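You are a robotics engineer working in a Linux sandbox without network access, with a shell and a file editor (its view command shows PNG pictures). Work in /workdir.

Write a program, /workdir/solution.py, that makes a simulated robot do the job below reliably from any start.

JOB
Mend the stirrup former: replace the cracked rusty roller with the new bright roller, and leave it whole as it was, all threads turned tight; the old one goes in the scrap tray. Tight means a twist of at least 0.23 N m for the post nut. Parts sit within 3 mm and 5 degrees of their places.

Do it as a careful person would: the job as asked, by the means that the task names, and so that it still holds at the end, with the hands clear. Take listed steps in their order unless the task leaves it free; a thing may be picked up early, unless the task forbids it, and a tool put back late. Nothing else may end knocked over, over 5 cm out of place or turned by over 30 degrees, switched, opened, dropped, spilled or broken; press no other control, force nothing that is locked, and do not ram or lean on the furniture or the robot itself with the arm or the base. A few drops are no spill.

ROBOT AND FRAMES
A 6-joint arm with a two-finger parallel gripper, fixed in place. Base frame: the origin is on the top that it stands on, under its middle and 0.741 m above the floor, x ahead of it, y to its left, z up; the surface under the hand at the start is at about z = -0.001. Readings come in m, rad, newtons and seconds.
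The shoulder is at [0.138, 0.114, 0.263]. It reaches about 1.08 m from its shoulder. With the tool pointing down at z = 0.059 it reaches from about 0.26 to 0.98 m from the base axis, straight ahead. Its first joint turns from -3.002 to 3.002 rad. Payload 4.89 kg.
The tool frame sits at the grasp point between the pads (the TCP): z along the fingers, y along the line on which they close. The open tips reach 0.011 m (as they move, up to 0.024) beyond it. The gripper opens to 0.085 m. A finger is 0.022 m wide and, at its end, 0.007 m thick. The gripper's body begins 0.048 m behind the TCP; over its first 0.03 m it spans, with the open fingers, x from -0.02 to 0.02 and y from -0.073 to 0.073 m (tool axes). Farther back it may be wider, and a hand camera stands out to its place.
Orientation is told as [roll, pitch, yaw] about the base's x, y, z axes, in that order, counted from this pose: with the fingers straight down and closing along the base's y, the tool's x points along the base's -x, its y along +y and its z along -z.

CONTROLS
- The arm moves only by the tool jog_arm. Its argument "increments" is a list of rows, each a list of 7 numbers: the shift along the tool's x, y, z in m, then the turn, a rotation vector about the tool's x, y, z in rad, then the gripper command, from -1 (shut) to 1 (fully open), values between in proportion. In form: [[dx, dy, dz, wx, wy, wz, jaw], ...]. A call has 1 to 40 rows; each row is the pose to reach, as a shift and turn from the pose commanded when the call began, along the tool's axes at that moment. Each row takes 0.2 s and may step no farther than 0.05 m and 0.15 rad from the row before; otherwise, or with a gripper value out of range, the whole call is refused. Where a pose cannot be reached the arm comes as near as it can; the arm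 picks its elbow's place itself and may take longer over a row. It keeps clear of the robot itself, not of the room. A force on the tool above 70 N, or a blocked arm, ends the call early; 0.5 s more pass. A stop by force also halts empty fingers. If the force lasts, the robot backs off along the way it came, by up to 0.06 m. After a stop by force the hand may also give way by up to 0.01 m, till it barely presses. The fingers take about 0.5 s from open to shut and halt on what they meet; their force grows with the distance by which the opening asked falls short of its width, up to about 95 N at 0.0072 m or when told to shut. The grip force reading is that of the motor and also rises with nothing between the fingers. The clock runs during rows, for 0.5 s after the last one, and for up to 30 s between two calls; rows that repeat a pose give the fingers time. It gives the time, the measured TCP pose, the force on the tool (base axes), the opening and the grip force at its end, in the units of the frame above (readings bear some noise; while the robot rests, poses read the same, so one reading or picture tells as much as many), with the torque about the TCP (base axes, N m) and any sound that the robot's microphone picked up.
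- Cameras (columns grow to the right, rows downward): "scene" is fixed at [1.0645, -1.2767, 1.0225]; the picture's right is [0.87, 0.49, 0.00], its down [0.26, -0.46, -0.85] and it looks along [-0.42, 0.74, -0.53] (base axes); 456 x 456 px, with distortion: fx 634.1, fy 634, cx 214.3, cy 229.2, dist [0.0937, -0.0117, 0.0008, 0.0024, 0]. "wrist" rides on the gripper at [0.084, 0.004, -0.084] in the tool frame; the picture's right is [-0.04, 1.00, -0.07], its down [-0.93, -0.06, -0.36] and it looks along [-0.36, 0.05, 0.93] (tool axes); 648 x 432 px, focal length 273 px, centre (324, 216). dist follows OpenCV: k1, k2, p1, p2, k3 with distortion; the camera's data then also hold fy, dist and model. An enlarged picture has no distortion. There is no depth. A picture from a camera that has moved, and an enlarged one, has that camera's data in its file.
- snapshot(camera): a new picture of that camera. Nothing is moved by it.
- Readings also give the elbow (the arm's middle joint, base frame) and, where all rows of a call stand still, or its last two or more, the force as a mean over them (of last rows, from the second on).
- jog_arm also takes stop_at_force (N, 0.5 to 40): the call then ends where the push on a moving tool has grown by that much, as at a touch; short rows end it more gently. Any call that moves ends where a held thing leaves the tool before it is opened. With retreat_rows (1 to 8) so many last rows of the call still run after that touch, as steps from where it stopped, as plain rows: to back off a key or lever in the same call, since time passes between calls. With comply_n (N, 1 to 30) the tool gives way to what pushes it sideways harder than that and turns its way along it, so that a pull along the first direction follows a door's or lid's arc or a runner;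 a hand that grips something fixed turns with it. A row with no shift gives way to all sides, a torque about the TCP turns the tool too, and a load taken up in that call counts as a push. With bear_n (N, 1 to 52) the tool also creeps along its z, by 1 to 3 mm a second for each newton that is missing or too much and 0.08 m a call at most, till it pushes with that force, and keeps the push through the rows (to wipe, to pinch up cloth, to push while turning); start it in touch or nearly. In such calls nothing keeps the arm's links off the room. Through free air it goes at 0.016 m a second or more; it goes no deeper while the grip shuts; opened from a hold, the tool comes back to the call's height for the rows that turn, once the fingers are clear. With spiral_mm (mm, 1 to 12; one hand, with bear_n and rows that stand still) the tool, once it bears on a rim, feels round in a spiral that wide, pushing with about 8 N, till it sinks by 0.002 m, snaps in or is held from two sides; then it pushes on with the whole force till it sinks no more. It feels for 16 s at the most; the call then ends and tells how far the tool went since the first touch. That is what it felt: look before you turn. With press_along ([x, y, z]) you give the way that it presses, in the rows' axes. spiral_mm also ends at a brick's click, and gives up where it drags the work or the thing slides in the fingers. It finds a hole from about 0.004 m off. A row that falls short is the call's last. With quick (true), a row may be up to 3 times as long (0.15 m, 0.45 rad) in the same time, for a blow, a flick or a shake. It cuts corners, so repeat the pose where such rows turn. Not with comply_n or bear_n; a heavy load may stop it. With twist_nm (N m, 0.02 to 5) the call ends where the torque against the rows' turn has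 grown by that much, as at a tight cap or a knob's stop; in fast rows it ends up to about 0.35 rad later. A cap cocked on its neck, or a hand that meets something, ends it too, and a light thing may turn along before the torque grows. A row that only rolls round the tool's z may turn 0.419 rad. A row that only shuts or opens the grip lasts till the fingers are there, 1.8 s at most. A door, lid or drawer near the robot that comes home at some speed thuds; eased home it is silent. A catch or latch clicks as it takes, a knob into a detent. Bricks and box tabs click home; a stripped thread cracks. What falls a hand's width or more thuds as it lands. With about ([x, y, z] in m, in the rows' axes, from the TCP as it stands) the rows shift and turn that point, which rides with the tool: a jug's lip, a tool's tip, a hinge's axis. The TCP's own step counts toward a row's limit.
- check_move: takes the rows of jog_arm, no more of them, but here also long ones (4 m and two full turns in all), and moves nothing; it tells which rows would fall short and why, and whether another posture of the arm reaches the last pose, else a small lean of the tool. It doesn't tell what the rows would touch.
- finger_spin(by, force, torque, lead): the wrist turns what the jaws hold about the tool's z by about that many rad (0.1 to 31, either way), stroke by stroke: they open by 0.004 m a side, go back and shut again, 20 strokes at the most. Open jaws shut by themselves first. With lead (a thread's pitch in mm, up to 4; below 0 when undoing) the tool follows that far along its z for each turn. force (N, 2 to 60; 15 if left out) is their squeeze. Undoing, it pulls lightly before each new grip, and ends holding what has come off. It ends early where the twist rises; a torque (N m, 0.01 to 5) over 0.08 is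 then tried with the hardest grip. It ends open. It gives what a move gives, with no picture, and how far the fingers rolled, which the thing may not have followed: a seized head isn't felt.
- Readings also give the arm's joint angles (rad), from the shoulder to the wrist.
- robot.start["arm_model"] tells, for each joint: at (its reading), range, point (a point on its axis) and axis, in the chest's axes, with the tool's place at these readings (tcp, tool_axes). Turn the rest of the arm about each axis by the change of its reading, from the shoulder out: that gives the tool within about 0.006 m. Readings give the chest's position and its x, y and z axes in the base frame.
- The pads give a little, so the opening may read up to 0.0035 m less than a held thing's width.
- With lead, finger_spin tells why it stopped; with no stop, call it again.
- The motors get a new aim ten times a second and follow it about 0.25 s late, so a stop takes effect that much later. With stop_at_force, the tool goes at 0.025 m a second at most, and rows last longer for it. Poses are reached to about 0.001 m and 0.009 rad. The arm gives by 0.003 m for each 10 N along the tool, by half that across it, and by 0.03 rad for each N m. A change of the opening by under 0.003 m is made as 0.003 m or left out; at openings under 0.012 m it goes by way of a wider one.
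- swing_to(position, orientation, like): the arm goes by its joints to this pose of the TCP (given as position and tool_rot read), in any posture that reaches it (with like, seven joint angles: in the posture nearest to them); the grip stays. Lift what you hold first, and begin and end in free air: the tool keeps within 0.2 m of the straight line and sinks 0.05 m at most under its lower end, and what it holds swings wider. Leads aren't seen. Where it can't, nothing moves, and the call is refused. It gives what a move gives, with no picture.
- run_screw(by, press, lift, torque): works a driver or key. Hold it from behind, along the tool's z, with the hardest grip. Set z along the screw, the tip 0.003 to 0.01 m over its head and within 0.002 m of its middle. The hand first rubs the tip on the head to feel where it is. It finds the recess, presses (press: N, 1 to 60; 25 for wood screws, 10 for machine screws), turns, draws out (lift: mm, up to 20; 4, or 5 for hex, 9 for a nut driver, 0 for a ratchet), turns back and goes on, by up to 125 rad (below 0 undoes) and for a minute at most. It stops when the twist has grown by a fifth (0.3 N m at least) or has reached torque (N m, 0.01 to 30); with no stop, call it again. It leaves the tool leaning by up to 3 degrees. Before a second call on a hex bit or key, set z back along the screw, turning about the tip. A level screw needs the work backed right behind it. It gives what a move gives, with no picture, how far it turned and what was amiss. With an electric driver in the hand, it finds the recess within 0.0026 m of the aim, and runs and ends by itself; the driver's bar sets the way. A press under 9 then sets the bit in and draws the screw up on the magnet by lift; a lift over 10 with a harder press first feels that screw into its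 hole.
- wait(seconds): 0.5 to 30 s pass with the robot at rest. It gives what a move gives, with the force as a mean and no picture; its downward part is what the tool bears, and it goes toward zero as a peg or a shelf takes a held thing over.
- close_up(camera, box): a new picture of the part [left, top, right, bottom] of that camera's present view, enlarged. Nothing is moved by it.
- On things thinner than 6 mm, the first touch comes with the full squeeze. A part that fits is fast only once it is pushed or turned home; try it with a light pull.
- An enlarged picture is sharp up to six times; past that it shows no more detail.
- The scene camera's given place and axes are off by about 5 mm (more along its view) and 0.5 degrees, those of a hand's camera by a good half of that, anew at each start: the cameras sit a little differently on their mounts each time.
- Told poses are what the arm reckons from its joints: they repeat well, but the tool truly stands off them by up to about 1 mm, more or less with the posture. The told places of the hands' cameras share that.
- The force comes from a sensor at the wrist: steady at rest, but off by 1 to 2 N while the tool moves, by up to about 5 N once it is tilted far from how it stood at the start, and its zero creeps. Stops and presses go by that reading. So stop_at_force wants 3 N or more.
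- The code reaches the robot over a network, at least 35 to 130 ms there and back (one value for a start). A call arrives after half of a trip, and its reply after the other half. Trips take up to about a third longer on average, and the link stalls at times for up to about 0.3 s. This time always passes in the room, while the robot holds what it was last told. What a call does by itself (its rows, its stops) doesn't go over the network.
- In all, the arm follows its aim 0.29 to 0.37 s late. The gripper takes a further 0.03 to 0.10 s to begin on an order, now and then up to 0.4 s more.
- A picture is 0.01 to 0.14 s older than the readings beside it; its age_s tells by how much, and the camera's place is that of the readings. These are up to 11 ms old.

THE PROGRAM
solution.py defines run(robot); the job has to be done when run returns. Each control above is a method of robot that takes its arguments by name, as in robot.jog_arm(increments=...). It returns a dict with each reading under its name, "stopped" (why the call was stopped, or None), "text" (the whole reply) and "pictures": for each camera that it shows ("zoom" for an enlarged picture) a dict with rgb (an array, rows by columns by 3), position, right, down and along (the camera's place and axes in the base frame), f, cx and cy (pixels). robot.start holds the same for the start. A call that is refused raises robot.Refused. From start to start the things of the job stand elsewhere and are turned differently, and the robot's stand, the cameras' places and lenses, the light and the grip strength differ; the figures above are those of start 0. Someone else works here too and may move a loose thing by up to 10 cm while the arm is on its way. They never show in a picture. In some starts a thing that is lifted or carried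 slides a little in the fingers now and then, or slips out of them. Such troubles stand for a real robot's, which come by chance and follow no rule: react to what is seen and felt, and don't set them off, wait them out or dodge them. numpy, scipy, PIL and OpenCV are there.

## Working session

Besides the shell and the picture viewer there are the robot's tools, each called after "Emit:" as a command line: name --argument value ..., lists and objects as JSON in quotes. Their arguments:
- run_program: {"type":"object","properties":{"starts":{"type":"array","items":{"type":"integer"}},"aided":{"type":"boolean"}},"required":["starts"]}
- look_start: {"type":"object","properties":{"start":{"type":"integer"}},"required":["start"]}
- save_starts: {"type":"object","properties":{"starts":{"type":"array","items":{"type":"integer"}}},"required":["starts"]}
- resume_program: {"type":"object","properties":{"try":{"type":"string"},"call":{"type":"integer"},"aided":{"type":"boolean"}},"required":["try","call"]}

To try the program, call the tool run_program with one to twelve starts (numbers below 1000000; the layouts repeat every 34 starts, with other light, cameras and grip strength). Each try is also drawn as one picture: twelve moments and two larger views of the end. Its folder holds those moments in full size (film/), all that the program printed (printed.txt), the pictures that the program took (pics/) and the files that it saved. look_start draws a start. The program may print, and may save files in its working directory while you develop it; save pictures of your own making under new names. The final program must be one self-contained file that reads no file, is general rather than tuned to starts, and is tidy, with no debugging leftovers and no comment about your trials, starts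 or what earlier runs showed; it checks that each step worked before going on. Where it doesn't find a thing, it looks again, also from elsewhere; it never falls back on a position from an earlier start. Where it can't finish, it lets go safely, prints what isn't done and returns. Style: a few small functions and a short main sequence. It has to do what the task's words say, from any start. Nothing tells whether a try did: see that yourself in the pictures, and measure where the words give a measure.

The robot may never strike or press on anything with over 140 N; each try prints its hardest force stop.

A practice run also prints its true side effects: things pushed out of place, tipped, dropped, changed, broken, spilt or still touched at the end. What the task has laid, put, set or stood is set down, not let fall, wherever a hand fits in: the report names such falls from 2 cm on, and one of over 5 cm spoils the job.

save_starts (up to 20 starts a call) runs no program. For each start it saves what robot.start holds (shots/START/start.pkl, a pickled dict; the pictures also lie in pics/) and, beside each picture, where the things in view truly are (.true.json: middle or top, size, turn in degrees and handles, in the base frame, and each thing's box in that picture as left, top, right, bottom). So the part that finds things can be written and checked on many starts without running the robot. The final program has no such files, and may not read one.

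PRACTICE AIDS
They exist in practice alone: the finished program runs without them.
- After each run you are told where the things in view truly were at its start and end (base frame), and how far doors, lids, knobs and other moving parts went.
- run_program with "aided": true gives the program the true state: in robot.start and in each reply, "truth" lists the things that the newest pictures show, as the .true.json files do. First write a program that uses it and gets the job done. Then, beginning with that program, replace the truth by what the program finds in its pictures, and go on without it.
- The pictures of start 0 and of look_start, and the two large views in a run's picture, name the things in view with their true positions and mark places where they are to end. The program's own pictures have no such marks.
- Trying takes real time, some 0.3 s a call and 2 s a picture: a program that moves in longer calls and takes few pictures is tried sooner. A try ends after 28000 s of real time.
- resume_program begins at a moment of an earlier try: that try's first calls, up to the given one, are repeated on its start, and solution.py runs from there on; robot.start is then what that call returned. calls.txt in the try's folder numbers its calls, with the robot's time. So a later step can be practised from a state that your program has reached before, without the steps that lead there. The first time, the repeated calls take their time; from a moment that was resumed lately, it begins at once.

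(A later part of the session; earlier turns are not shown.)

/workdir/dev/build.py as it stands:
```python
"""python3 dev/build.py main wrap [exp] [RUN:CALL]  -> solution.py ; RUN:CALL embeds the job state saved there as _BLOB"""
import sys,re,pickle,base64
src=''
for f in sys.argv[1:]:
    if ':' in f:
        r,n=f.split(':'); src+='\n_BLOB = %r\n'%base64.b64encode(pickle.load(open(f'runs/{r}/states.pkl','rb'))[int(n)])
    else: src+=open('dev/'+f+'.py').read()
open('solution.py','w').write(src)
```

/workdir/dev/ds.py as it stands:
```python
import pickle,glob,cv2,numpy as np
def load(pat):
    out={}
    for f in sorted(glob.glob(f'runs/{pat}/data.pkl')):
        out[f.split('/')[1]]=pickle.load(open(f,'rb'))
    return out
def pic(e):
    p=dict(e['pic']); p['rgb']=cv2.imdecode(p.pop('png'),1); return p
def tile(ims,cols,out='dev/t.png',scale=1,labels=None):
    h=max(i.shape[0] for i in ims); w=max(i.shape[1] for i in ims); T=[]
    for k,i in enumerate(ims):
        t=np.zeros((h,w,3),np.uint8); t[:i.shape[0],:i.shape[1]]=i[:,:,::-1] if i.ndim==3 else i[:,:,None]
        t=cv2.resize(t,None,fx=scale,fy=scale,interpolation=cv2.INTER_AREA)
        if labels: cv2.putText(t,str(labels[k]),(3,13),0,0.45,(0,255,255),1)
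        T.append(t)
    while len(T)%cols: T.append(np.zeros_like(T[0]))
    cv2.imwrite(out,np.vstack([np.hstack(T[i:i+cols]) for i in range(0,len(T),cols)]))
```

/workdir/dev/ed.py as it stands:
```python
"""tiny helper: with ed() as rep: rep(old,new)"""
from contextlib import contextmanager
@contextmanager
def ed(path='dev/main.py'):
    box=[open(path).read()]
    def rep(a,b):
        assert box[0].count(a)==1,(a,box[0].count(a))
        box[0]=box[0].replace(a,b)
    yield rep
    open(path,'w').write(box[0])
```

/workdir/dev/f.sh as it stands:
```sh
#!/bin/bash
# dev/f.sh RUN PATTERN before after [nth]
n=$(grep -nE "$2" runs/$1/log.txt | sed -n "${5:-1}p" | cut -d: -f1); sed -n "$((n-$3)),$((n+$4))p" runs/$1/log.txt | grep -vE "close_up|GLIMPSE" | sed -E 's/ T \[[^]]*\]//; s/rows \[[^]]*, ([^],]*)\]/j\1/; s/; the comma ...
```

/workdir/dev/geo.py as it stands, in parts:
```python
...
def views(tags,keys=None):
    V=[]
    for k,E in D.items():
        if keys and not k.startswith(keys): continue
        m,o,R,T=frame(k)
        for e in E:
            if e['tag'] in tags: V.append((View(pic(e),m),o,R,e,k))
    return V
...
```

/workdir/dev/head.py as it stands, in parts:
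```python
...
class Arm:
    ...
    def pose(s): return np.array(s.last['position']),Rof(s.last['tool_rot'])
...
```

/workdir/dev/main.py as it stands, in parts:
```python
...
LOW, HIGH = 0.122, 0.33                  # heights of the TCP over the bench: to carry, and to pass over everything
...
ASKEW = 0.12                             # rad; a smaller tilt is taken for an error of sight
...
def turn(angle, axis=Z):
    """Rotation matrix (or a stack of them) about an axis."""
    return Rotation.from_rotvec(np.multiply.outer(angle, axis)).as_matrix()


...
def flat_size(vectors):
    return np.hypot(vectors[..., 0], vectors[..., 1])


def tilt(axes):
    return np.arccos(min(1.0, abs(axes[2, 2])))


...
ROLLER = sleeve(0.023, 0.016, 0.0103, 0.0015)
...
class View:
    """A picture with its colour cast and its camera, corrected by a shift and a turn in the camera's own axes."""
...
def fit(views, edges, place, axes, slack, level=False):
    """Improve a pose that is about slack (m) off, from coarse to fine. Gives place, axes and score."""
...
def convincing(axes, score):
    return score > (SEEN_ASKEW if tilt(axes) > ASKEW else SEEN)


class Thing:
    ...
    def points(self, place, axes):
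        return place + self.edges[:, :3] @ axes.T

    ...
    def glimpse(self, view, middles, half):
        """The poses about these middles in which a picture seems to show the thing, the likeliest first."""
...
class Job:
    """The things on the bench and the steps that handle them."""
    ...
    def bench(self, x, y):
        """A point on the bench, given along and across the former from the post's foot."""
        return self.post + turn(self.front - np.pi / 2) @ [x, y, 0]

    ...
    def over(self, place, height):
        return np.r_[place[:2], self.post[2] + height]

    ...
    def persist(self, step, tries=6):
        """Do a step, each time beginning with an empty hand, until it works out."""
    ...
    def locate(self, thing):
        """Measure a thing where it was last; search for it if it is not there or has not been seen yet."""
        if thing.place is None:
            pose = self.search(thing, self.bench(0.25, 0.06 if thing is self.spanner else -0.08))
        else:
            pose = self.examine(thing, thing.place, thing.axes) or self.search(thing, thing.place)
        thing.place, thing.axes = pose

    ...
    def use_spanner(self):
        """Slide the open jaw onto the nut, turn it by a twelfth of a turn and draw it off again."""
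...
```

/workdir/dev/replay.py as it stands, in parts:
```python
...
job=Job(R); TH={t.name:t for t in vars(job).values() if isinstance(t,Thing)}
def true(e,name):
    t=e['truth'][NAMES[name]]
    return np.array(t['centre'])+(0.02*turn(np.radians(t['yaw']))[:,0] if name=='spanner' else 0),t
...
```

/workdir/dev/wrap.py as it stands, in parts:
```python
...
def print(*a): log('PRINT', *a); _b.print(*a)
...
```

Emit:
run_program --starts '[109,112,124,126,127,129,131,132,134,102]'

```text
start 109: the program ran to its end; ended at 981 s after 439 calls; force stops 0; side effects: none; picture: runs/035_start109/film.png
truly, at the start (base frame, m): bright roller middle [0.504, -0.19, 0.009], turned 149.0 degrees; brass collar middle [0.421, -0.029, 0.054], turned -48.0 degrees; post nut middle [0.421, -0.029, 0.063], turned -48.0 degrees; cracked rusty roller middle [0.421, -0.029, 0.031], turned -48.0 degrees; mend tray top [0.609, -0.29, -0.003], turned -45.0 degrees; stirrup former lever middle [0.377, 0.054, 0.013], turned to 0.0 degrees (shut 0.0, open 100.0); leaflet middle [0.793, -0.012, 0.126], turned -32.0 degrees
truly, at the end (base frame, m): bright roller middle [0.421, -0.029, 0.031], turned 153.0 degrees; brass collar middle [0.421, -0.03, 0.054], turned -33.0 degrees; post nut middle [0.421, -0.029, 0.064], turned -17.0 degrees; cracked rusty roller middle [0.61, -0.287, 0.013], turned -49.0 degrees; mend tray top [0.609, -0.29, -0.003], turned -45.0 degrees; combination spanner middle [0.65, -0.17, 0.012], turned -16.0 degrees; leaflet middle [0.793, -0.012, 0.126], turned -32.0 degrees; scrap tray middle [0.609, -0.29, 0.011], turned -45.0 degrees
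truly, parts that move: stirrup former lever turns from 0 (shut) to 100 (open) degrees: 0 at the start, 0 to 0 on the way, 0 at the end
Setback: the spanner did not go onto the nut.
Setback: the rusty roller slipped out of the fingers.
Setback: the bright roller did not get down to its place.
Setback: the bright roller is not square in the fingers.
The former is mended.

start 112: the program ran to its end; ended at 794 s after 291 calls; force stops 0; side effects: none; picture: runs/035_start112/film.png
truly, at the start (base frame, m): bright roller middle [0.419, -0.27, 0.014], turned 35.0 degrees; brass collar middle [0.402, -0.078, 0.058], turned -40.0 degrees; post nut middle [0.402, -0.078, 0.068], turned -40.0 degrees; cracked rusty roller middle [0.402, -0.078, 0.035], turned -40.0 degrees; mend tray top [0.541, -0.354, 0.002], turned -73.0 degrees
truly, at the end (base frame, m): bright roller middle [0.402, -0.078, 0.035], turned 35.0 degrees; brass collar middle [0.402, -0.078, 0.058], turned 78.0 degrees; post nut middle [0.402, -0.078, 0.068], turned -65.0 degrees; cracked rusty roller middle [0.542, -0.353, 0.018], turned -40.0 degrees; mend tray top [0.541, -0.354, 0.002], turned -73.0 degrees; scrap tray middle [0.541, -0.354, 0.015], turned -73.0 degrees; combination spanner middle [0.668, -0.195, 0.017], turned -39.0 degrees
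truly, parts that move: stirrup former lever turns from 0 (shut) to 100 (open) degrees: 0 at the start, 0 to 0 on the way, 0 at the end
The former is mended.

start 124: the program ran to its end; ended at 744 s after 287 calls; force stops 0; side effects: none; picture: runs/035_start124/film.png
truly, at the start (base frame, m): bright roller middle [0.138, -0.56, 0.014], turned -80.0 degrees; brass collar middle [0.293, -0.37, 0.058], turned -89.0 degrees; post nut middle [0.293, -0.37, 0.068], turned -89.0 degrees; cracked rusty roller middle [0.293, -0.37, 0.036], turned -89.0 degrees; mend tray top [0.235, -0.691, 0.002], turned -133.0 degrees; stirrup former lever middle [0.313, -0.279, 0.017], turned to 0.0 degrees (shut 0.0, open 100.0); leaflet middle [0.638, -0.547, 0.131], turned -89.0 degrees; combination spanner middle [0.379, -0.648, 0.017], turned -88.0 degrees
truly, at the end (base frame, m): bright roller middle [0.293, -0.37, 0.036], turned -81.0 degrees; brass collar middle [0.293, -0.37, 0.058], turned -143.0 degrees; post nut middle [0.293, -0.37, 0.068], turned -133.0 degrees; cracked rusty roller middle [0.235, -0.688, 0.018], turned -89.0 degrees; mend tray top [0.235, -0.691, 0.002], turned -133.0 degrees; scrap tray middle [0.235, -0.691, 0.016], turned -133.0 degrees; combination spanner middle [0.379, -0.648, 0.017], turned -88.0 degrees
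truly, parts that move: stirrup former lever turns from 0 (shut) to 100 (open) degrees: 0 at the start, 0 to 0 on the way, 0 at the end
Setback: the collar slipped out of the fingers.
The former is mended.

start 126: the program ran to its end; ended at 799 s after 300 calls; force stops 0; side effects: none; picture: runs/035_start126/film.png
truly, at the start (base frame, m): bright roller middle [0.611, -0.181, 0.007], turned -152.0 degrees; brass collar middle [0.469, -0.027, 0.051], turned -42.0 degrees; post nut middle [0.469, -0.027, 0.061], turned -42.0 degrees; cracked rusty roller middle [0.469, -0.027, 0.028], turned -42.0 degrees; mend tray top [0.644, -0.329, -0.005], turned -58.0 degrees; leaflet middle [0.645, 0.154, 0.123], turned -49.0 degrees; stirrup former lever middle [0.417, 0.051, 0.01], turned to 0.0 degrees (shut 0.0, open 100.0)
truly, at the end (base frame, m): bright roller middle [0.469, -0.027, 0.028], turned -152.0 degrees; brass collar middle [0.469, -0.027, 0.051], turned 90.0 degrees; post nut middle [0.469, -0.027, 0.061], turned -70.0 degrees; cracked rusty roller middle [0.645, -0.327, 0.011], turned -42.0 degrees; mend tray top [0.644, -0.329, -0.005], turned -58.0 degrees; scrap tray middle [0.644, -0.329, 0.008], turned -58.0 degrees; combination spanner middle [0.73, -0.156, 0.009], turned -42.0 degrees
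truly, parts that move: stirrup former lever turns from 0 (shut) to 100 (open) degrees: 0 at the start, 0 to 0 on the way, 0 at the end
Setback: the collar was not gripped.
The former is mended.

start 127: the program ran to its end; ended at 766 s after 277 calls; force stops 0; side effects: none; picture: runs/035_start127/film.png
truly, at the start (base frame, m): bright roller middle [0.42, -0.306, 0.008], turned -103.0 degrees; brass collar middle [0.416, -0.062, 0.052], turned -44.0 degrees; post nut middle [0.416, -0.062, 0.062], turned -44.0 degrees; cracked rusty roller middle [0.416, -0.062, 0.029], turned -44.0 degrees; mend tray top [0.613, -0.314, -0.004], turned -112.0 degrees; scrap tray middle [0.613, -0.314, 0.009], turned -112.0 degrees; combination spanner middle [0.678, -0.17, 0.007], turned -16.0 degrees; leaflet middle [0.781, -0.043, 0.124], turned -30.0 degrees; stirrup former lever middle [0.367, 0.017, 0.011], turned to 0.0 degrees (shut 0.0, open 100.0)
truly, at the end (base frame, m): bright roller middle [0.416, -0.062, 0.029], turned -103.0 degrees; brass collar middle [0.417, -0.063, 0.052], turned 94.0 degrees; post nut middle [0.416, -0.062, 0.062], turned -69.0 degrees; cracked rusty roller middle [0.612, -0.314, 0.012], turned -45.0 degrees; mend tray top [0.613, -0.314, -0.004], turned -112.0 degrees; scrap tray middle [0.613, -0.314, 0.009], turned -112.0 degrees; combination spanner middle [0.678, -0.17, 0.007], turned -16.0 degrees; leaflet middle [0.781, -0.043, 0.124], turned -30.0 degrees
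truly, parts that move: stirrup former lever turns from 0 (shut) to 100 (open) degrees: 0 at the start, 0 to 0 on the way, 0 at the end
The former is mended.

start 129: the program ran to its end; ended at 912 s after 355 calls; force stops 0; side effects: none; picture: runs/035_start129/film.png
truly, at the start (base frame, m): bright roller middle [0.511, -0.202, 0.015], turned 133.0 degrees; brass collar middle [0.41, -0.012, 0.059], turned -40.0 degrees; post nut middle [0.41, -0.012, 0.069], turned -40.0 degrees; cracked rusty roller middle [0.41, -0.012, 0.037], turned -40.0 degrees; mend tray top [0.619, -0.267, 0.003], turned -22.0 degrees; leaflet middle [0.615, 0.119, 0.132], turned -41.0 degrees; stirrup former lever middle [0.355, 0.065, 0.018], turned to 0.0 degrees (shut 0.0, open 100.0); combination spanner middle [0.678, -0.155, 0.018], turned -36.0 degrees
truly, at the end (base frame, m): bright roller middle [0.41, -0.011, 0.037], turned 133.0 degrees; brass collar middle [0.41, -0.011, 0.059], turned -89.0 degrees; post nut middle [0.41, -0.012, 0.069], turned -128.0 degrees; cracked rusty roller middle [0.618, -0.264, 0.019], turned -40.0 degrees; mend tray top [0.619, -0.267, 0.003], turned -22.0 degrees; scrap tray middle [0.619, -0.267, 0.017], turned -22.0 degrees; combination spanner middle [0.678, -0.155, 0.018], turned -36.0 degrees
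truly, parts that move: stirrup former lever turns from 0 (shut) to 100 (open) degrees: 0 at the start, 0 to 0 on the way, 0 at the end
Setback: the collar slipped out of the fingers.
Setback: the fingers did not get down beside the collar.
Setback: the collar slipped out of the fingers.
Setback: the nut slipped out of the fingers.
The former is mended.

start 131: the program ran to its end; ended at 782 s after 310 calls; force stops 0; side effects: none; picture: runs/035_start131/film.png
truly, at the start (base frame, m): bright roller middle [0.381, -0.305, 0.016], turned 115.0 degrees; brass collar middle [0.37, -0.111, 0.06], turned -41.0 degrees; post nut middle [0.37, -0.111, 0.07], turned -41.0 degrees; cracked rusty roller middle [0.37, -0.111, 0.037], turned -41.0 degrees; mend tray top [0.498, -0.383, 0.004], turned -80.0 degrees; combination spanner middle [0.633, -0.237, 0.019], turned -41.0 degrees; scrap tray middle [0.498, -0.383, 0.017], turned -80.0 degrees; leaflet middle [0.544, 0.098, 0.133], turned -56.0 degrees; stirrup former lever middle [0.317, -0.034, 0.019], turned to 0.0 degrees (shut 0.0, open 100.0)
truly, at the end (base frame, m): bright roller middle [0.37, -0.111, 0.037], turned 115.0 degrees; brass collar middle [0.37, -0.111, 0.06], turned -86.0 degrees; post nut middle [0.37, -0.111, 0.07], turned -68.0 degrees; cracked rusty roller middle [0.499, -0.382, 0.02], turned -41.0 degrees; mend tray top [0.498, -0.383, 0.004], turned -80.0 degrees; scrap tray middle [0.498, -0.383, 0.017], turned -80.0 degrees; combination spanner middle [0.633, -0.237, 0.019], turned -41.0 degrees
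truly, parts that move: stirrup former lever turns from 0 (shut) to 100 (open) degrees: 0 at the start, 0 to 0 on the way, 0 at the end
Setback: the collar slipped out of the fingers.
Setback: the rusty roller slipped out of the fingers.
The former is mended.

start 132: the program ran to its end; ended at 900 s after 384 calls; force stops 0; side effects: none; picture: runs/035_start132/film.png
truly, at the start (base frame, m): bright roller middle [0.576, -0.121, 0.014], turned 53.0 degrees; brass collar middle [0.45, 0.007, 0.059], turned -38.0 degrees; post nut middle [0.45, 0.007, 0.068], turned -38.0 degrees; cracked rusty roller middle [0.45, 0.007, 0.036], turned -38.0 degrees; mend tray top [0.612, -0.247, 0.002], turned 141.0 degrees; scrap tray middle [0.612, -0.247, 0.016], turned 141.0 degrees; stirrup former lever middle [0.392, 0.081, 0.018], turned to 0.0 degrees (shut 0.0, open 100.0); combination spanner middle [0.718, -0.125, 0.012], turned -68.0 degrees
truly, at the end (base frame, m): bright roller middle [0.45, 0.007, 0.036], turned 64.0 degrees; brass collar middle [0.45, 0.008, 0.059], turned -66.0 degrees; post nut middle [0.45, 0.007, 0.069], turned -72.0 degrees; cracked rusty roller middle [0.613, -0.245, 0.018], turned -38.0 degrees; mend tray top [0.612, -0.247, 0.002], turned 141.0 degrees; combination spanner middle [0.718, -0.125, 0.012], turned -68.0 degrees; leaflet middle [0.816, 0.084, 0.131], turned -29.0 degrees; scrap tray middle [0.612, -0.247, 0.016], turned 141.0 degrees
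truly, parts that move: stirrup former lever turns from 0 (shut) to 100 (open) degrees: 0 at the start, 0 to 0 on the way, 0 at the end
Setback: the fingers did not get down beside the spanner.
Setback: the bright roller was not gripped.
Setback: the bright roller was not gripped.
Setback: the bright roller was not gripped.
Setback: the bright roller was not gripped.
The former is mended.

start 134: the program ran to its end; ended at 795 s after 286 calls; force stops 0; side effects: none; picture: runs/035_start134/film.png
truly, at the start (base frame, m): bright roller middle [0.357, -0.397, 0.013], turned -77.0 degrees; brass collar middle [0.364, -0.579, 0.057], turned 94.0 degrees; post nut middle [0.364, -0.579, 0.067], turned 94.0 degrees; cracked rusty roller middle [0.364, -0.579, 0.034], turned 94.0 degrees; mend tray top [0.504, -0.357, 0.001], turned 94.0 degrees; scrap tray middle [0.504, -0.357, 0.014], turned 94.0 degrees; combination spanner middle [0.264, -0.306, 0.016], turned 95.0 degrees
truly, at the end (base frame, m): bright roller middle [0.364, -0.579, 0.034], turned -76.0 degrees; brass collar middle [0.364, -0.58, 0.057], turned -166.0 degrees; post nut middle [0.364, -0.579, 0.067], turned -63.0 degrees; cracked rusty roller middle [0.501, -0.356, 0.017], turned 94.0 degrees; mend tray top [0.504, -0.357, 0.001], turned 94.0 degrees; scrap tray middle [0.504, -0.357, 0.014], turned 94.0 degrees; combination spanner middle [0.264, -0.306, 0.016], turned 95.0 degrees
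truly, parts that move: stirrup former lever turns from 0 (shut) to 100 (open) degrees: 0 at the start, 0 to 0 on the way, 0 at the end
Setback: the bright roller was not gripped.
The former is mended.

start 102: the program ran to its end; ended at 787 s after 300 calls; force stops 0; side effects: none; picture: runs/035_start102/film.png
truly, at the start (base frame, m): bright roller middle [0.32, -0.12, 0.015], turned -118.0 degrees; brass collar middle [0.345, 0.083, 0.059], turned -40.0 degrees; post nut middle [0.345, 0.083, 0.069], turned -40.0 degrees; cracked rusty roller middle [0.345, 0.083, 0.036], turned -40.0 degrees; mend tray top [0.542, -0.163, 0.003], turned -45.0 degrees; leaflet middle [0.678, 0.123, 0.132], turned -42.0 degrees
truly, at the end (base frame, m): bright roller middle [0.346, 0.083, 0.036], turned -68.0 degrees; brass collar middle [0.346, 0.083, 0.059], turned 46.0 degrees; post nut middle [0.345, 0.083, 0.069], turned -71.0 degrees; cracked rusty roller middle [0.542, -0.162, 0.019], turned -40.0 degrees; mend tray top [0.542, -0.163, 0.003], turned -45.0 degrees; scrap tray middle [0.542, -0.163, 0.016], turned -45.0 degrees; combination spanner middle [0.622, -0.035, 0.018], turned -49.0 degrees; leaflet middle [0.678, 0.123, 0.132], turned -42.0 degrees
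truly, parts that move: stirrup former lever turns from 0 (shut) to 100 (open) degrees: 0 at the start, 0 to 0 on the way, 0 at the end
The former is mended.
```

```bash
cd /workdir && cp solution.py dev/main_035.py; ls runs/035_start132 | tr '\n' ' '; ls runs/035_start132/pics | grep png | tr '\n' ' ' | sed 's/_zoom.png//g' | cut -c1-900; echo; sed -n '1,3p' runs/035_start132/calls.txt; python3 - <<'EOF'
import json
for s in (7,41):
  for c in ('scene','wrist'):
    for t in json.load(open(f'shots/{s}/pics/000_{c}.true.json'))['things']:
        if 'spanner' in t['name']: print(s,t['centre'],t['yaw'],t['tilt'])
EOF
```

```text
calls.txt film film.png pics printed.txt solution.py 000_scene.png 000_wrist.png 003_scene.png 005 009 013 015 018 025 028 030 034 037 041 043 047 050 054 058 061 065 077 081 085 087 090 093 097 106 109 112 116 128 131 155 158 161 164 179 182 186 189 192 195 210 213 216 219 223 226 235 238 241 244 247 250 259 263 272 275 285 288 291 293 296 299 302 311 318 321 325 328 336 343 347 350 353 361 372 375 389 392 402 405 408 411 414 417 420 423 

1 1.1 s jog_arm
2 2.0 s jog_arm
3 2.1 s snapshot
41 [0.647, -0.17, 0.012] -17.0 2
41 [0.647, -0.17, 0.012] -17.0 2
```

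View /workdir/runs/035_start132/film.png

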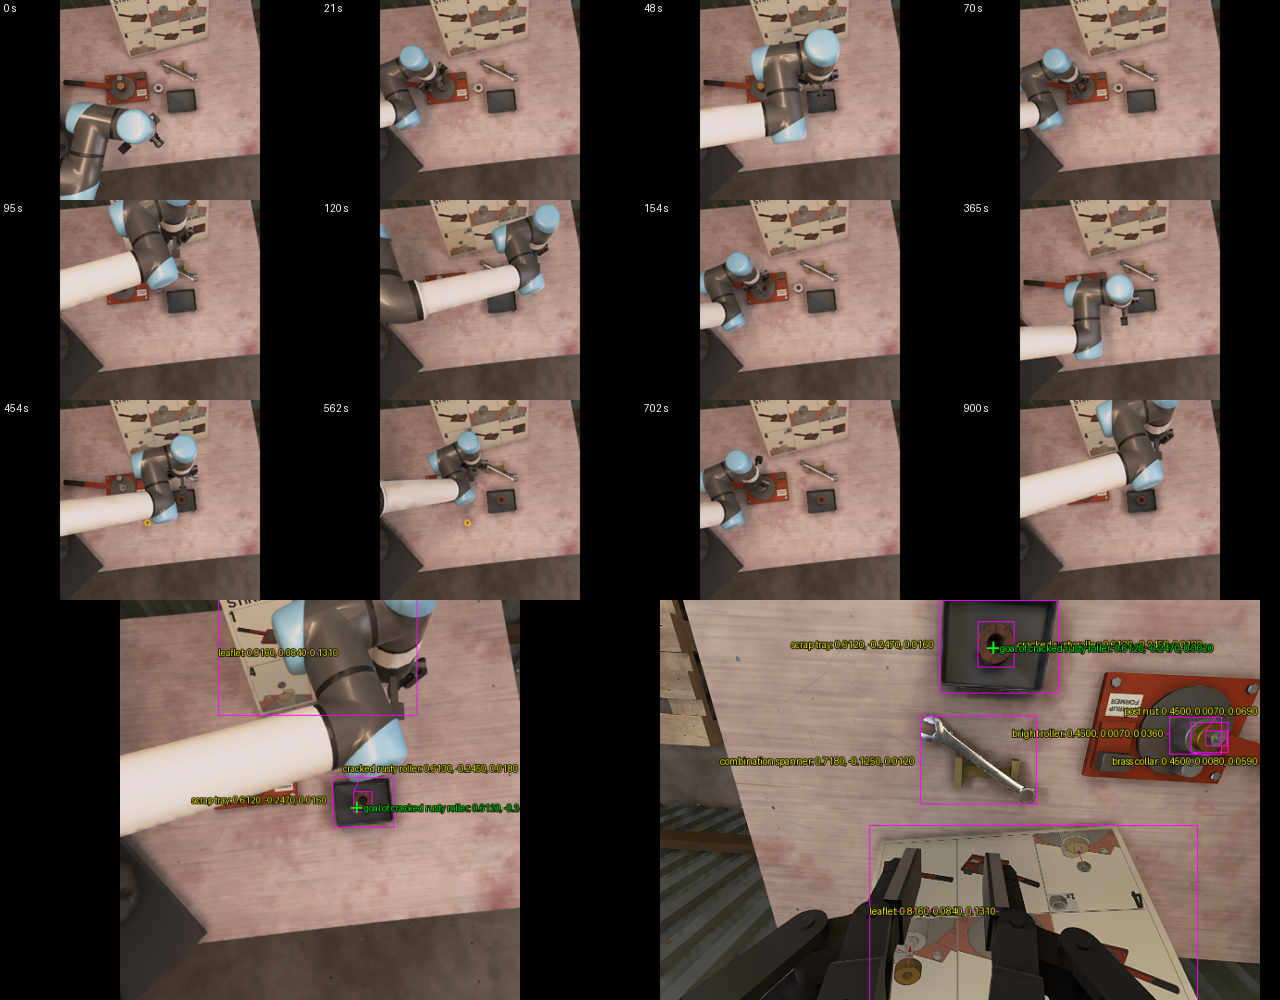

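```bash
cd /workdir && cat > dev/pics.py <<'EOF'
"""python3 dev/pics.py RUN n n n : tile the saved zoom pictures of a plain run"""
import sys; sys.path.insert(0,'dev')
from ds import *
tags=sys.argv[2:]
tile([cv2.imread(f'runs/{sys.argv[1]}/pics/{t}_zoom.png')[:,:,::-1] for t in tags],4 if len(tags)>6 else 3,labels=tags,scale=0.5 if len(tags)>6 else 0.65)
EOF
python3 dev/pics.py 035_start132 223 226 235 238 241 244 247 250 259 263 272 275 285 288 299 302
```

```text
(no output)
```

View /workdir/dev/t.png

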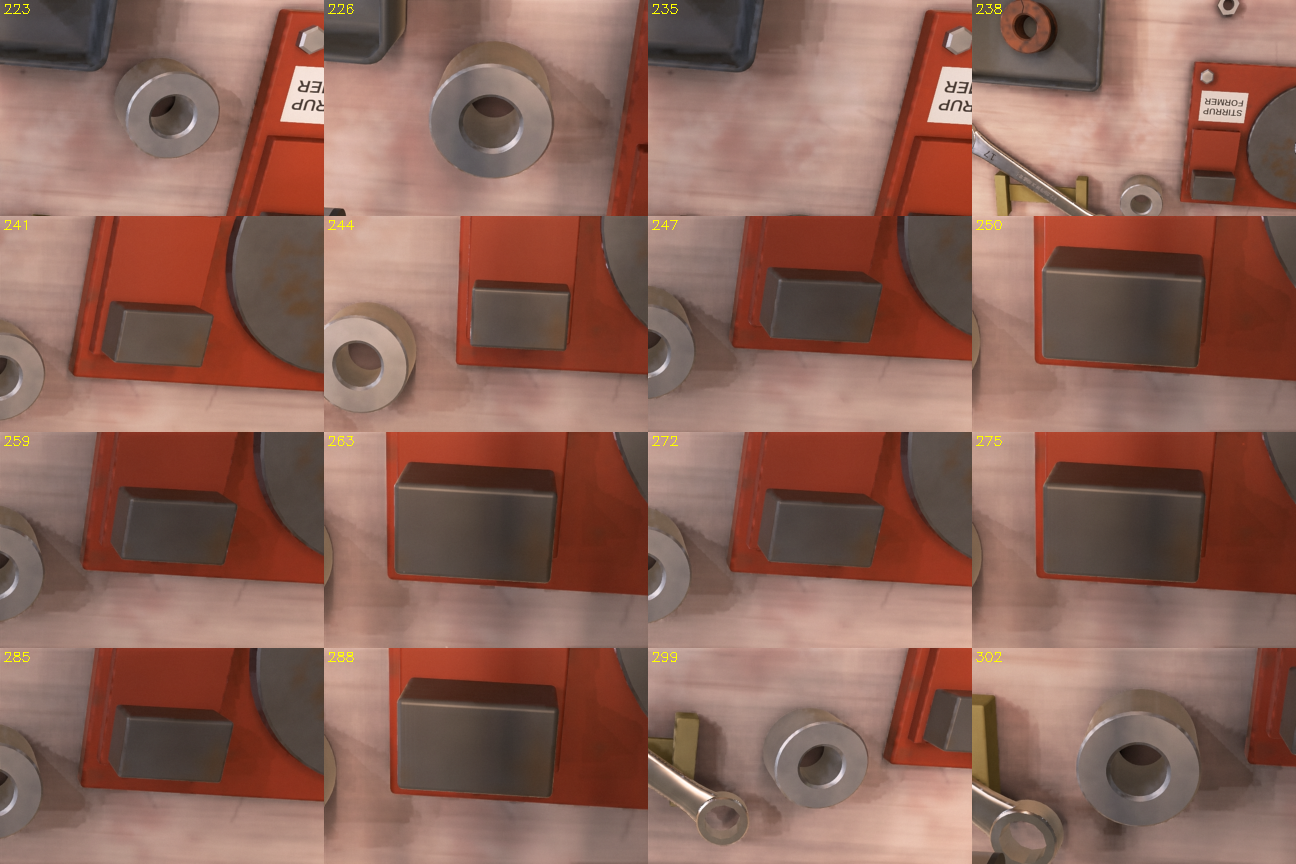

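```bash
cd /workdir && cat > /tmp/e9.py <<'EOF'
import sys; sys.path.insert(0,'dev')
from ed import ed
with ed() as rep:
    rep('''    def face(self, place, axes):
''','''    def encloses(self, points, place, axes):
        """Whether any of the points would lie well inside the thing in this pose."""
        local, extent = (points - place) @ axes, np.abs(self.edges[:, :3]).max(0)
        return ((np.abs(local) < extent - 0.003).all(1) & (flat_size(local) < self.radius - 0.003)).any()

    def face(self, place, axes):
''')
    rep('''    def examine(self, thing, place, axes, height=LOW):
''','''    def sightings(self, thing, view, middles, half):
        """Where a picture shows a thing, leaving out pieces of the former that look like it tipped over."""
        solid = self.former.points(self.former.place, self.former.axes)
        return [(place, axes) for place, axes in thing.glimpse(view, middles, half)
                if tilt(axes) < ASKEW or not thing.encloses(solid, place, axes)]

    def examine(self, thing, place, axes, height=LOW):
''')
    rep('thing.glimpse(views[0], [place], 0.025)[:1]','self.sightings(thing, views[0], [place], 0.025)[:1]')
    rep('thing.glimpse(view, [spot + (level + thing.half) * Z for level in levels], 0.1)[:2]','self.sightings(thing, view, [spot + (level + thing.half) * Z for level in levels], 0.1)[:2]')
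EOF
python3 /tmp/e9.py; cat > /tmp/t2.py <<'EOF'
import sys,json; sys.path.insert(0,'dev')
from replay import *
def P(n):
    d=json.load(open(f'runs/035_start132/pics/{n}_zoom.json')); d={k:(np.array(v) if isinstance(v,list) else v) for k,v in d.items()}
    d['rgb']=np.ascontiguousarray(cv2.imread(f'runs/035_start132/pics/{n}_zoom.png')[:,:,::-1]); return d
print(P(241).keys())
job.post=np.array([.45,.007,-.0015]); job.front=np.radians(-38)+np.pi/2
job.former.place,job.former.axes=job.post,turn(np.radians(-38))
solid=job.former.points(job.former.place,job.former.axes)
for a,b in((241,244),(247,250),(259,263),(272,275),(285,288)):
    v,w=View(P(a)),View(P(b))
    for z in (0.03,0.045):
      for p,x in job.new.glimpse(v,[job.bench(.095,.044)+z*Z],0.025)[:1]:
        q,y,s=fit([v,w],ROLLER,p,x,0.0015)
        print(a,(p-job.post)@job.former.axes*1e3,round(np.degrees(tilt(x))),job.new.encloses(solid,p,x),'| 2 views',(q-job.post)@job.former.axes*1e3,round(s,2),job.new.encloses(solid,q,y))
EOF
python3 /tmp/t2.py; ls runs/035_start109/pics | grep png | tr '\n' ' ' | sed 's/_zoom.png//g' | cut -c1-330
```

```text
dict_keys(['position', 'right', 'down', 'along', 'f', 'cx', 'cy', 'age_s', 'rgb'])
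241 [105.53  45.09  56.57] 75 True | 2 views [96.96 49.79 40.04] 0.43 True
241 [105.38  45.54  55.32] 74 True | 2 views [96.96 49.7  40.32] 0.43 True
247 [89.84 54.   21.52] 69 False | 2 views [94.42 50.32 34.19] 0.38 True
247 [89.77 53.77 22.09] 69 True | 2 views [95.02 49.32 37.1 ] 0.37 True
259 [90.46 53.51 22.03] 69 False | 2 views [95.01 49.23 36.56] 0.36 True
259 [90.38 53.49 21.84] 70 False | 2 views [95.02 49.81 35.57] 0.32 True
272 [90.79 53.49 23.22] 69 True | 2 views [94.29 50.35 34.21] 0.39 True
272 [90.97 53.5  23.37] 69 True | 2 views [94.28 50.39 34.24] 0.4 True
285 [95.81 54.02 20.53] 70 False | 2 views [96.33 53.78 23.35] 0.41 True
285 [94.01 51.23 31.85] 71 True | 2 views [94.5  50.01 33.8 ] 0.37 True
000_scene.png 000_wrist.png 003_scene.png 005 009 013 015 018 025 028 030 033 037 040 043 046 050 053 057 060 064 076 080 084 086 088 092 095 107 109 125 128 131 135 146 149 153 156 167 169 185 188 191 194 205 209 231 234 237 241 255 259 262 265 268 271 282 285 288 291 306 309 312 315 318 321 330 341 344 353 361 364 373 380 383 
```

```bash
cd /workdir && cat > /tmp/e10.py <<'EOF'
import sys; sys.path.insert(0,'dev')
from ed import ed
with ed() as rep:
    rep('''    def sightings(self, thing, view, middles, half):
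        """Where a picture shows a thing, leaving out pieces of the former that look like it tipped over."""
        solid = self.former.points(self.former.place, self.former.axes)
        return [(place, axes) for place, axes in thing.glimpse(view, middles, half)
                if tilt(axes) < ASKEW or not thing.encloses(solid, place, axes)]
''','''    def possible(self, thing, place, axes):
        """Whether a thing can lie so: not in the air, and not where a piece of the former looks like it tipped over."""
        if tilt(axes) > ASKEW and thing.encloses(self.former.points(self.post, self.former.axes), place, axes):
            return False
        return -0.008 < place[2] - thing.half - self.post[2] < (0.085 if flat_size(place - self.post) < 0.125 else 0.03)
''')
    rep('self.sightings(thing, views[0], [place], 0.025)[:1]','thing.glimpse(views[0], [place], 0.025)[:1]')
    rep('self.sightings(thing, view, [spot + (level + thing.half) * Z for level in levels], 0.1)[:2]','thing.glimpse(view, [spot + (level + thing.half) * Z for level in levels], 0.1)[:2]')
    rep('''            ceiling = 0.085 if flat_size(place - self.post) < 0.125 else 0.03
            if convincing(axes, score) and -0.008 < place[2] - thing.half - self.post[2] < ceiling:
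''','''            if convincing(axes, score) and self.possible(thing, place, axes):
''')
EOF
python3 /tmp/e10.py; python3 dev/pics.py 035_start109 095 107 109 156 167 169
```

```text
(no output)
```

View /workdir/dev/t.png

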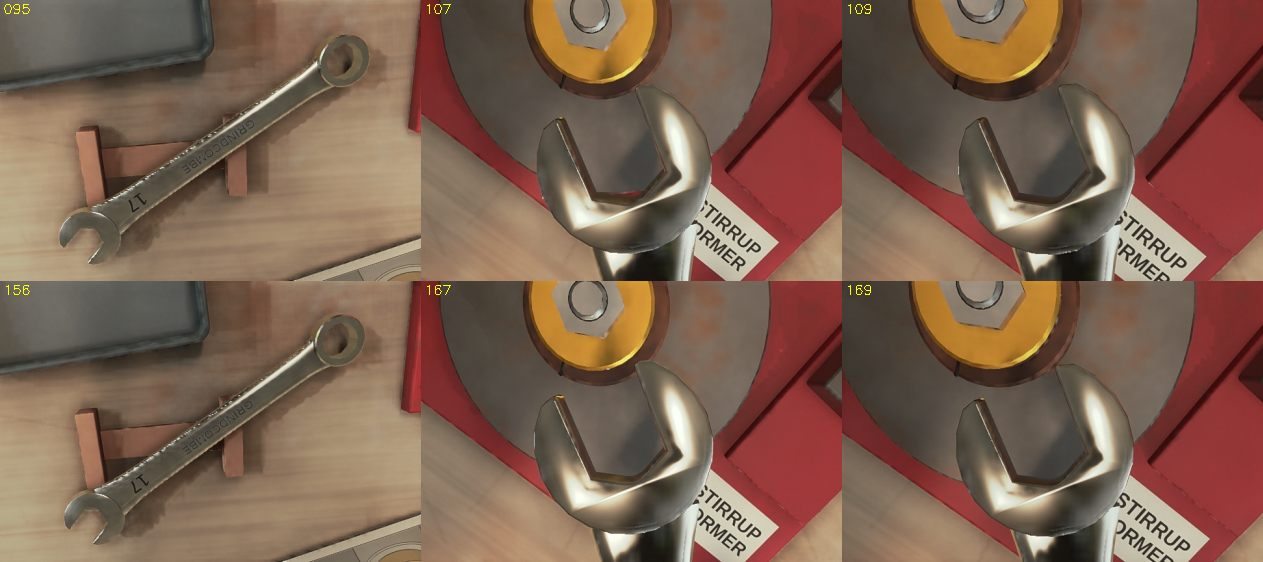

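```bash
cd /workdir && python3 - <<'EOF'
import json
out={}
for s in range(54):
  T={t['name']:t for c in ('scene','wrist') for t in json.load(open(f'shots/{s}/pics/000_{c}.true.json'))['things']}
  if 'combination spanner' in T:
    t,n=T['combination spanner'],T['post nut']; out[s%34]=(round((t['yaw']-n['yaw']+180)%360-180),round((t['centre'][2]-n['centre'][2]+.07)*1e3))
print(sorted(out.items()))
EOF
cat > dev/expF.py <<'EOF'

def _run(robot):
    job = Job(robot)
    job.persist(job.find_former); job.persist(job.calibrate); job.locate(job.tray)
    def once():
        job.locate(job.nut)
        try: job.use_spanner()
        finally: job.persist(job.stow_spanner, 3)
    for k in range(2):
        with suppress(Setback): job.persist(once, 3); print('used')
EOF
python3 dev/build.py main wrap expF && echo ok
```

```text
[(0, (-9, 19)), (1, (-22, 18)), (2, (0, 18)), (3, (30, 18)), (4, (15, 18)), (5, (-17, 19)), (6, (10, 19)), (7, (31, 19)), (8, (1, 19)), (9, (0, 19)), (10, (1, 19)), (11, (-12, 18)), (15, (0, 18)), (17, (0, 19)), (18, (1, 18)), (19, (1, 19)), (20, (-12, 18)), (22, (1, 19)), (24, (0, 18)), (27, (4, 19)), (29, (0, 19)), (31, (1, 19)), (32, (1, 19)), (33, (0, 19))]
ok
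```

Emit:
run_program --starts '[109,132,25,26]' --aided true

```text
start 109: the program ran to its end; ended at 479 s after 267 calls; force stops 0; side effects: none; picture: runs/036_start109/film.png
truly, at the start (base frame, m): bright roller middle [0.504, -0.19, 0.009], turned 149.0 degrees; brass collar middle [0.421, -0.029, 0.054], turned -48.0 degrees; post nut middle [0.421, -0.029, 0.063], turned -48.0 degrees; cracked rusty roller middle [0.421, -0.029, 0.031], turned -48.0 degrees; mend tray top [0.609, -0.29, -0.003], turned -45.0 degrees; stirrup former lever middle [0.377, 0.054, 0.013], turned to 0.0 degrees (shut 0.0, open 100.0); leaflet middle [0.793, -0.012, 0.126], turned -32.0 degrees
truly, at the end (base frame, m): bright roller middle [0.504, -0.19, 0.009], turned 149.0 degrees; brass collar middle [0.421, -0.029, 0.054], turned -48.0 degrees; post nut middle [0.421, -0.029, 0.064], turned -33.0 degrees; cracked rusty roller middle [0.421, -0.029, 0.031], turned -48.0 degrees; mend tray top [0.609, -0.29, -0.003], turned -45.0 degrees; combination spanner middle [0.648, -0.17, 0.012], turned -16.0 degrees; scrap tray middle [0.609, -0.29, 0.011], turned -45.0 degrees; leaflet middle [0.793, -0.012, 0.126], turned -32.0 degrees; stirrup former lever middle [0.377, 0.054, 0.013], turned to 0.0 degrees (shut 0.0, open 100.0)
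truly, parts that move: stirrup former lever turns from 0 (shut) to 100 (open) degrees: 0 at the start, 0 to 0 on the way, 0 at the end
Setback: the spanner did not go onto the nut.
Setback: the spanner did not go onto the nut.
used
Setback: the spanner did not go onto the nut.
Setback: the spanner did not go onto the nut.
Setback: the spanner did not go onto the nut.

start 132: the program ran to its end; ended at 384 s after 214 calls; force stops 0; side effects: none; picture: runs/036_start132/film.png
truly, at the start (base frame, m): bright roller middle [0.576, -0.121, 0.014], turned 53.0 degrees; brass collar middle [0.45, 0.007, 0.059], turned -38.0 degrees; post nut middle [0.45, 0.007, 0.068], turned -38.0 degrees; cracked rusty roller middle [0.45, 0.007, 0.036], turned -38.0 degrees; mend tray top [0.612, -0.247, 0.002], turned 141.0 degrees; scrap tray middle [0.612, -0.247, 0.016], turned 141.0 degrees; stirrup former lever middle [0.392, 0.081, 0.018], turned to 0.0 degrees (shut 0.0, open 100.0); combination spanner middle [0.718, -0.125, 0.012], turned -68.0 degrees
truly, at the end (base frame, m): bright roller middle [0.576, -0.121, 0.014], turned 53.0 degrees; mend tray top [0.612, -0.247, 0.002], turned 141.0 degrees; combination spanner middle [0.717, -0.126, 0.012], turned -69.0 degrees; scrap tray middle [0.612, -0.247, 0.016], turned 141.0 degrees; leaflet middle [0.816, 0.084, 0.131], turned -29.0 degrees; stirrup former lever middle [0.392, 0.081, 0.018], turned to 0.0 degrees (shut 0.0, open 100.0)
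truly, parts that move: stirrup former lever turns from 0 (shut) to 100 (open) degrees: 0 at the start, 0 to 0 on the way, 0 at the end
Setback: the fingers did not get down beside the spanner.
Setback: the spanner did not go onto the nut.
used
Setback: the spanner did not go onto the nut.
used

start 25: the program ran to its end; ended at 480 s after 255 calls; force stops 0; side effects: none; picture: runs/036_start25/film.png
truly, at the start (base frame, m): bright roller middle [0.42, -0.306, 0.008], turned -103.0 degrees; brass collar middle [0.416, -0.062, 0.052], turned -44.0 degrees; post nut middle [0.416, -0.062, 0.062], turned -44.0 degrees; cracked rusty roller middle [0.416, -0.062, 0.029], turned -44.0 degrees; mend tray top [0.613, -0.314, -0.004], turned -112.0 degrees
truly, at the end (base frame, m): bright roller middle [0.42, -0.306, 0.008], turned -103.0 degrees; brass collar middle [0.416, -0.062, 0.052], turned -44.0 degrees; post nut middle [0.416, -0.062, 0.062], turned -12.0 degrees; cracked rusty roller middle [0.416, -0.062, 0.029], turned -44.0 degrees; mend tray top [0.613, -0.314, -0.004], turned -112.0 degrees; combination spanner middle [0.678, -0.171, 0.007], turned -14.0 degrees; leaflet middle [0.781, -0.043, 0.124], turned -30.0 degrees; scrap tray middle [0.613, -0.314, 0.009], turned -112.0 degrees; stirrup former lever middle [0.367, 0.017, 0.011], turned to 0.0 degrees (shut 0.0, open 100.0)
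truly, parts that move: stirrup former lever turns from 0 (shut) to 100 (open) degrees: 0 at the start, 0 to 0 on the way, 0 at the end
Setback: the spanner did not go onto the nut.
Setback: the spanner did not go onto the nut.
used
Setback: the spanner is not square in the fingers.
Setback: the spanner did not go onto the nut.
Setback: the spanner is not square in the fingers.

start 26: the program ran to its end; ended at 320 s after 205 calls; force stops 0; side effects: none; picture: runs/036_start26/film.png
truly, at the start (base frame, m): bright roller middle [0.539, -0.002, 0.011], turned -105.0 degrees; brass collar middle [0.405, -0.063, 0.055], turned -47.0 degrees; post nut middle [0.405, -0.063, 0.065], turned -47.0 degrees; cracked rusty roller middle [0.405, -0.063, 0.032], turned -47.0 degrees; mend tray top [0.536, -0.363, -0.001], turned -33.0 degrees; scrap tray middle [0.536, -0.363, 0.012], turned -33.0 degrees
truly, at the end (base frame, m): bright roller middle [0.539, -0.002, 0.011], turned -105.0 degrees; brass collar middle [0.405, -0.063, 0.055], turned -47.0 degrees; cracked rusty roller middle [0.405, -0.063, 0.032], turned -47.0 degrees; mend tray top [0.536, -0.363, -0.001], turned -33.0 degrees; combination spanner middle [0.624, -0.182, 0.014], turned -99.0 degrees; scrap tray middle [0.536, -0.363, 0.012], turned -33.0 degrees; leaflet middle [0.803, -0.007, 0.127], turned -46.0 degrees; stirrup former lever middle [0.359, 0.018, 0.014], turned to 0.0 degrees (shut 0.0, open 100.0)
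truly, parts that move: stirrup former lever turns from 0 (shut) to 100 (open) degrees: 0 at the start, 0 to 0 on the way, 0 at the end
used
Setback: the spanner is not in its place.
Setback: the spanner is not in its place.
used
```

```bash
cd /workdir && for s in 109 132 25 26; do echo == $s; grep -E "JAW" runs/036_start$s/log.txt | sed 's/np.float64//g' | tr '\n' ' '; echo; grep -E "EXAMINE spanner low" runs/036_start$s/log.txt | head -2 | cut -c20-; done; W=190 dev/f.sh 036_start109 "> straddle spanner" 0 22
```

```text
== 109
  JAW [((0.57), (2.7)), ((0.57), (1.6))]   JAW [((0.56), (3.4)), ((0.63), (2.1))]   JAW [((0.58), (2.6)), ((0.62), (1.6))]   JAW [((0.57), (1.0)), ((0.59), (2.2))]   JAW [((0.58), (4.7)), ((0.54), (5.4))]   JAW [((0.61), (4.0)), ((0.58), (4.3))] 
ow True score 0.38 err [ 0.28 -1.02  0.97] tilt 4.6 (true 2)
ow True score 0.39 err [ 0.64 -1.35  1.31] tilt 4.9 (true 2)
== 132
  JAW []   JAW [((0.37), (5.6)), ((0.38), (1.6))]   JAW [((0.39), (3.9)), ((0.39), (5.7))]   JAW [((0.4), (3.8)), ((0.37), (5.2))]   JAW [((0.41), (4.3)), ((0.4), (1.4))] 
ow True score 0.44 err [-0.77 -1.16  0.38] tilt 5.0 (true 5)
ow True score 0.45 err [-0.58 -1.17  0.85] tilt 5.0 (true 5)
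== 25
  JAW [((0.56), (3.0)), ((0.55), (5.2))]   JAW [((0.57), (2.3)), ((0.52), (2.8))]   JAW [((0.55), (4.2)), ((0.54), (6.7))]   JAW [((0.59), (9.1))]   JAW [((0.43), (0.5)), ((0.42), (2.4))]   JAW [((0.59), (9.5))] 
ow True score 0.37 err [-0.52 -1.51  2.06] tilt 4.9 (true 7)
ow True score 0.42 err [-0.7  -0.47 -1.01] tilt 6.2 (true 7)
== 26
  JAW [((0.44), (1.1)), ((0.51), (2.5))]   JAW [((0.52), (2.6)), ((0.54), (3.7))] 
ow True score 0.34 err [-0.09 -1.2   1.73] tilt 0.0 (true 2)
ow True score 0.31 err [-0.31 -0.4   1.48] tilt 0.7 (true 2)
> straddle spanner
51 jog_arm 32 j-0.2235 -> t 69.6 p [0.6666, -0.177, 0.1782] r [-0.005, 0.0, 2.845] F [0.5, -0.8, 1.1] w 0.0331 g 0.1 
52 jog_arm 2 j-0.2235 -> t 70.6 p [0.6668, -0.1767, 0.1155] r [-0.005, 0.0, 2.848] F [1.1, -0.8, 1.0] w 0.0331 g 0.1 
53 jog_arm 15 j-0.2235 5 -> t 74.2 p [0.6661, -0.1766, 0.0443] r [-0.005, 0.0, 2.848] F [0.0, -0.7, 1.6] w 0.0331 g 0.1 
54 jog_arm 9 j-0.2235 5 -> t 76.7 p [0.6666, -0.177, 0.0274] r [-0.005, 0.0, 2.848] F [0.2, 0.1, 0.3] w 0.0331 g 0.0 
55 jog_arm 1 j-0.5765 -> t 77.7 p [0.6667, -0.1769, 0.0275] r [0.004, -0.005, 2.849] F [0.3, -1.0, 0.7] w 0.0186 g 1.5 
56 jog_arm 1 j-1.0 -> t 78.8 p [0.6667, -0.1768, 0.0275] r [0.002, -0.005, 2.849] F [0.0, -0.7, 0.6] w 0.0186 g 46.1 
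57 jog_arm 8 j-1.0 -> t 81.0 p [0.6659, -0.1764, 0.1157] r [0.004, -0.005, 2.849] F [-0.3, -0.2, -1.0] w 0.0186 g 46.3 
58 jog_arm 14 j-1.0 -> t 84.4 p [0.4244, -0.1358, 0.1154] r [0.0, -0.005, -1.628] F [0.2, -0.8, 0.2] w 0.0186 g 45.9 
60 jog_arm 3 j-1.0 -> t 85.8 p [0.4245, -0.1369, 0.0954] r [0.0, -0.002, -1.669] F [0.2, -1.3, 0.2] w 0.0186 g 46.1 
62 jog_arm 2 j-1.0 -> t 86.9 p [0.4264, -0.1369, 0.0833] r [0.0, -0.002, -1.647] F [1.3, -0.5, 0.1] w 0.0186 g 46.7 
63 jog_arm 37 j-1.0 15 -> t 92.5 p [0.4228, -0.1195, 0.0834] r [0.002, -0.012, -1.647] F [0.6, -1.5, -0.2] w 0.0186 g 46.7 stopped in row 25: the force on the tool changed by as much as was 
64 jog_arm 8 j-1.0 -> t 94.7 p [0.43, -0.1546, 0.0819] r [0.002, 0.002, -1.648] F [0.4, 0.0, 0.2] w 0.0186 g 46.3 
  JAW [(np.float64(0.57), np.float64(2.7)), (np.float64(0.57), np.float64(1.6))]
> put [ 0.67 -0.18  0.01]
65 jog_arm 3 j-1.0 -> t 96.0 p [0.4301, -0.1545, 0.115] r [0.002, 0.002, -1.648] F [0.6, -0.6, -0.3] w 0.0186 g 46.9 
66 jog_arm 14 j-1.0 -> t 99.4 p [0.6672, -0.1766, 0.1157] r [-0.004, -0.002, 2.852] F [-0.7, -0.1, -0.1] w 0.0182 g 45.7 
67 jog_arm 1 j-1.0 -> t 100.3 p [0.6664, -0.1773, 0.1155] r [-0.004, -0.002, 2.852] F [-0.5, -0.4, -0.4] w 0.0182 g 46.2 
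68 jog_arm 21 j-1.0 5 -> t 105.1 p [0.6665, -0.1766, 0.034] r [-0.004, -0.002, 2.852] F [0.0, 0.0, 0.1] w 0.0182 g 46.4 
69 jog_arm 13 j-1.0 5 -> t 107.5 p [0.6664, -0.1766, 0.0293] r [-0.004, -0.003, 2.854] F [0.6, -1.1, 1.6] w 0.0182 g 46.4 stopped in row 9: the force on the tool changed by as much as was as
70 jog_arm 1 j-0.2424 -> t 108.5 p [0.6664, -0.1766, 0.0292] r [-0.004, -0.003, 2.852] F [0.3, -0.9, 0.9] w 0.0323 g 0.0 
```

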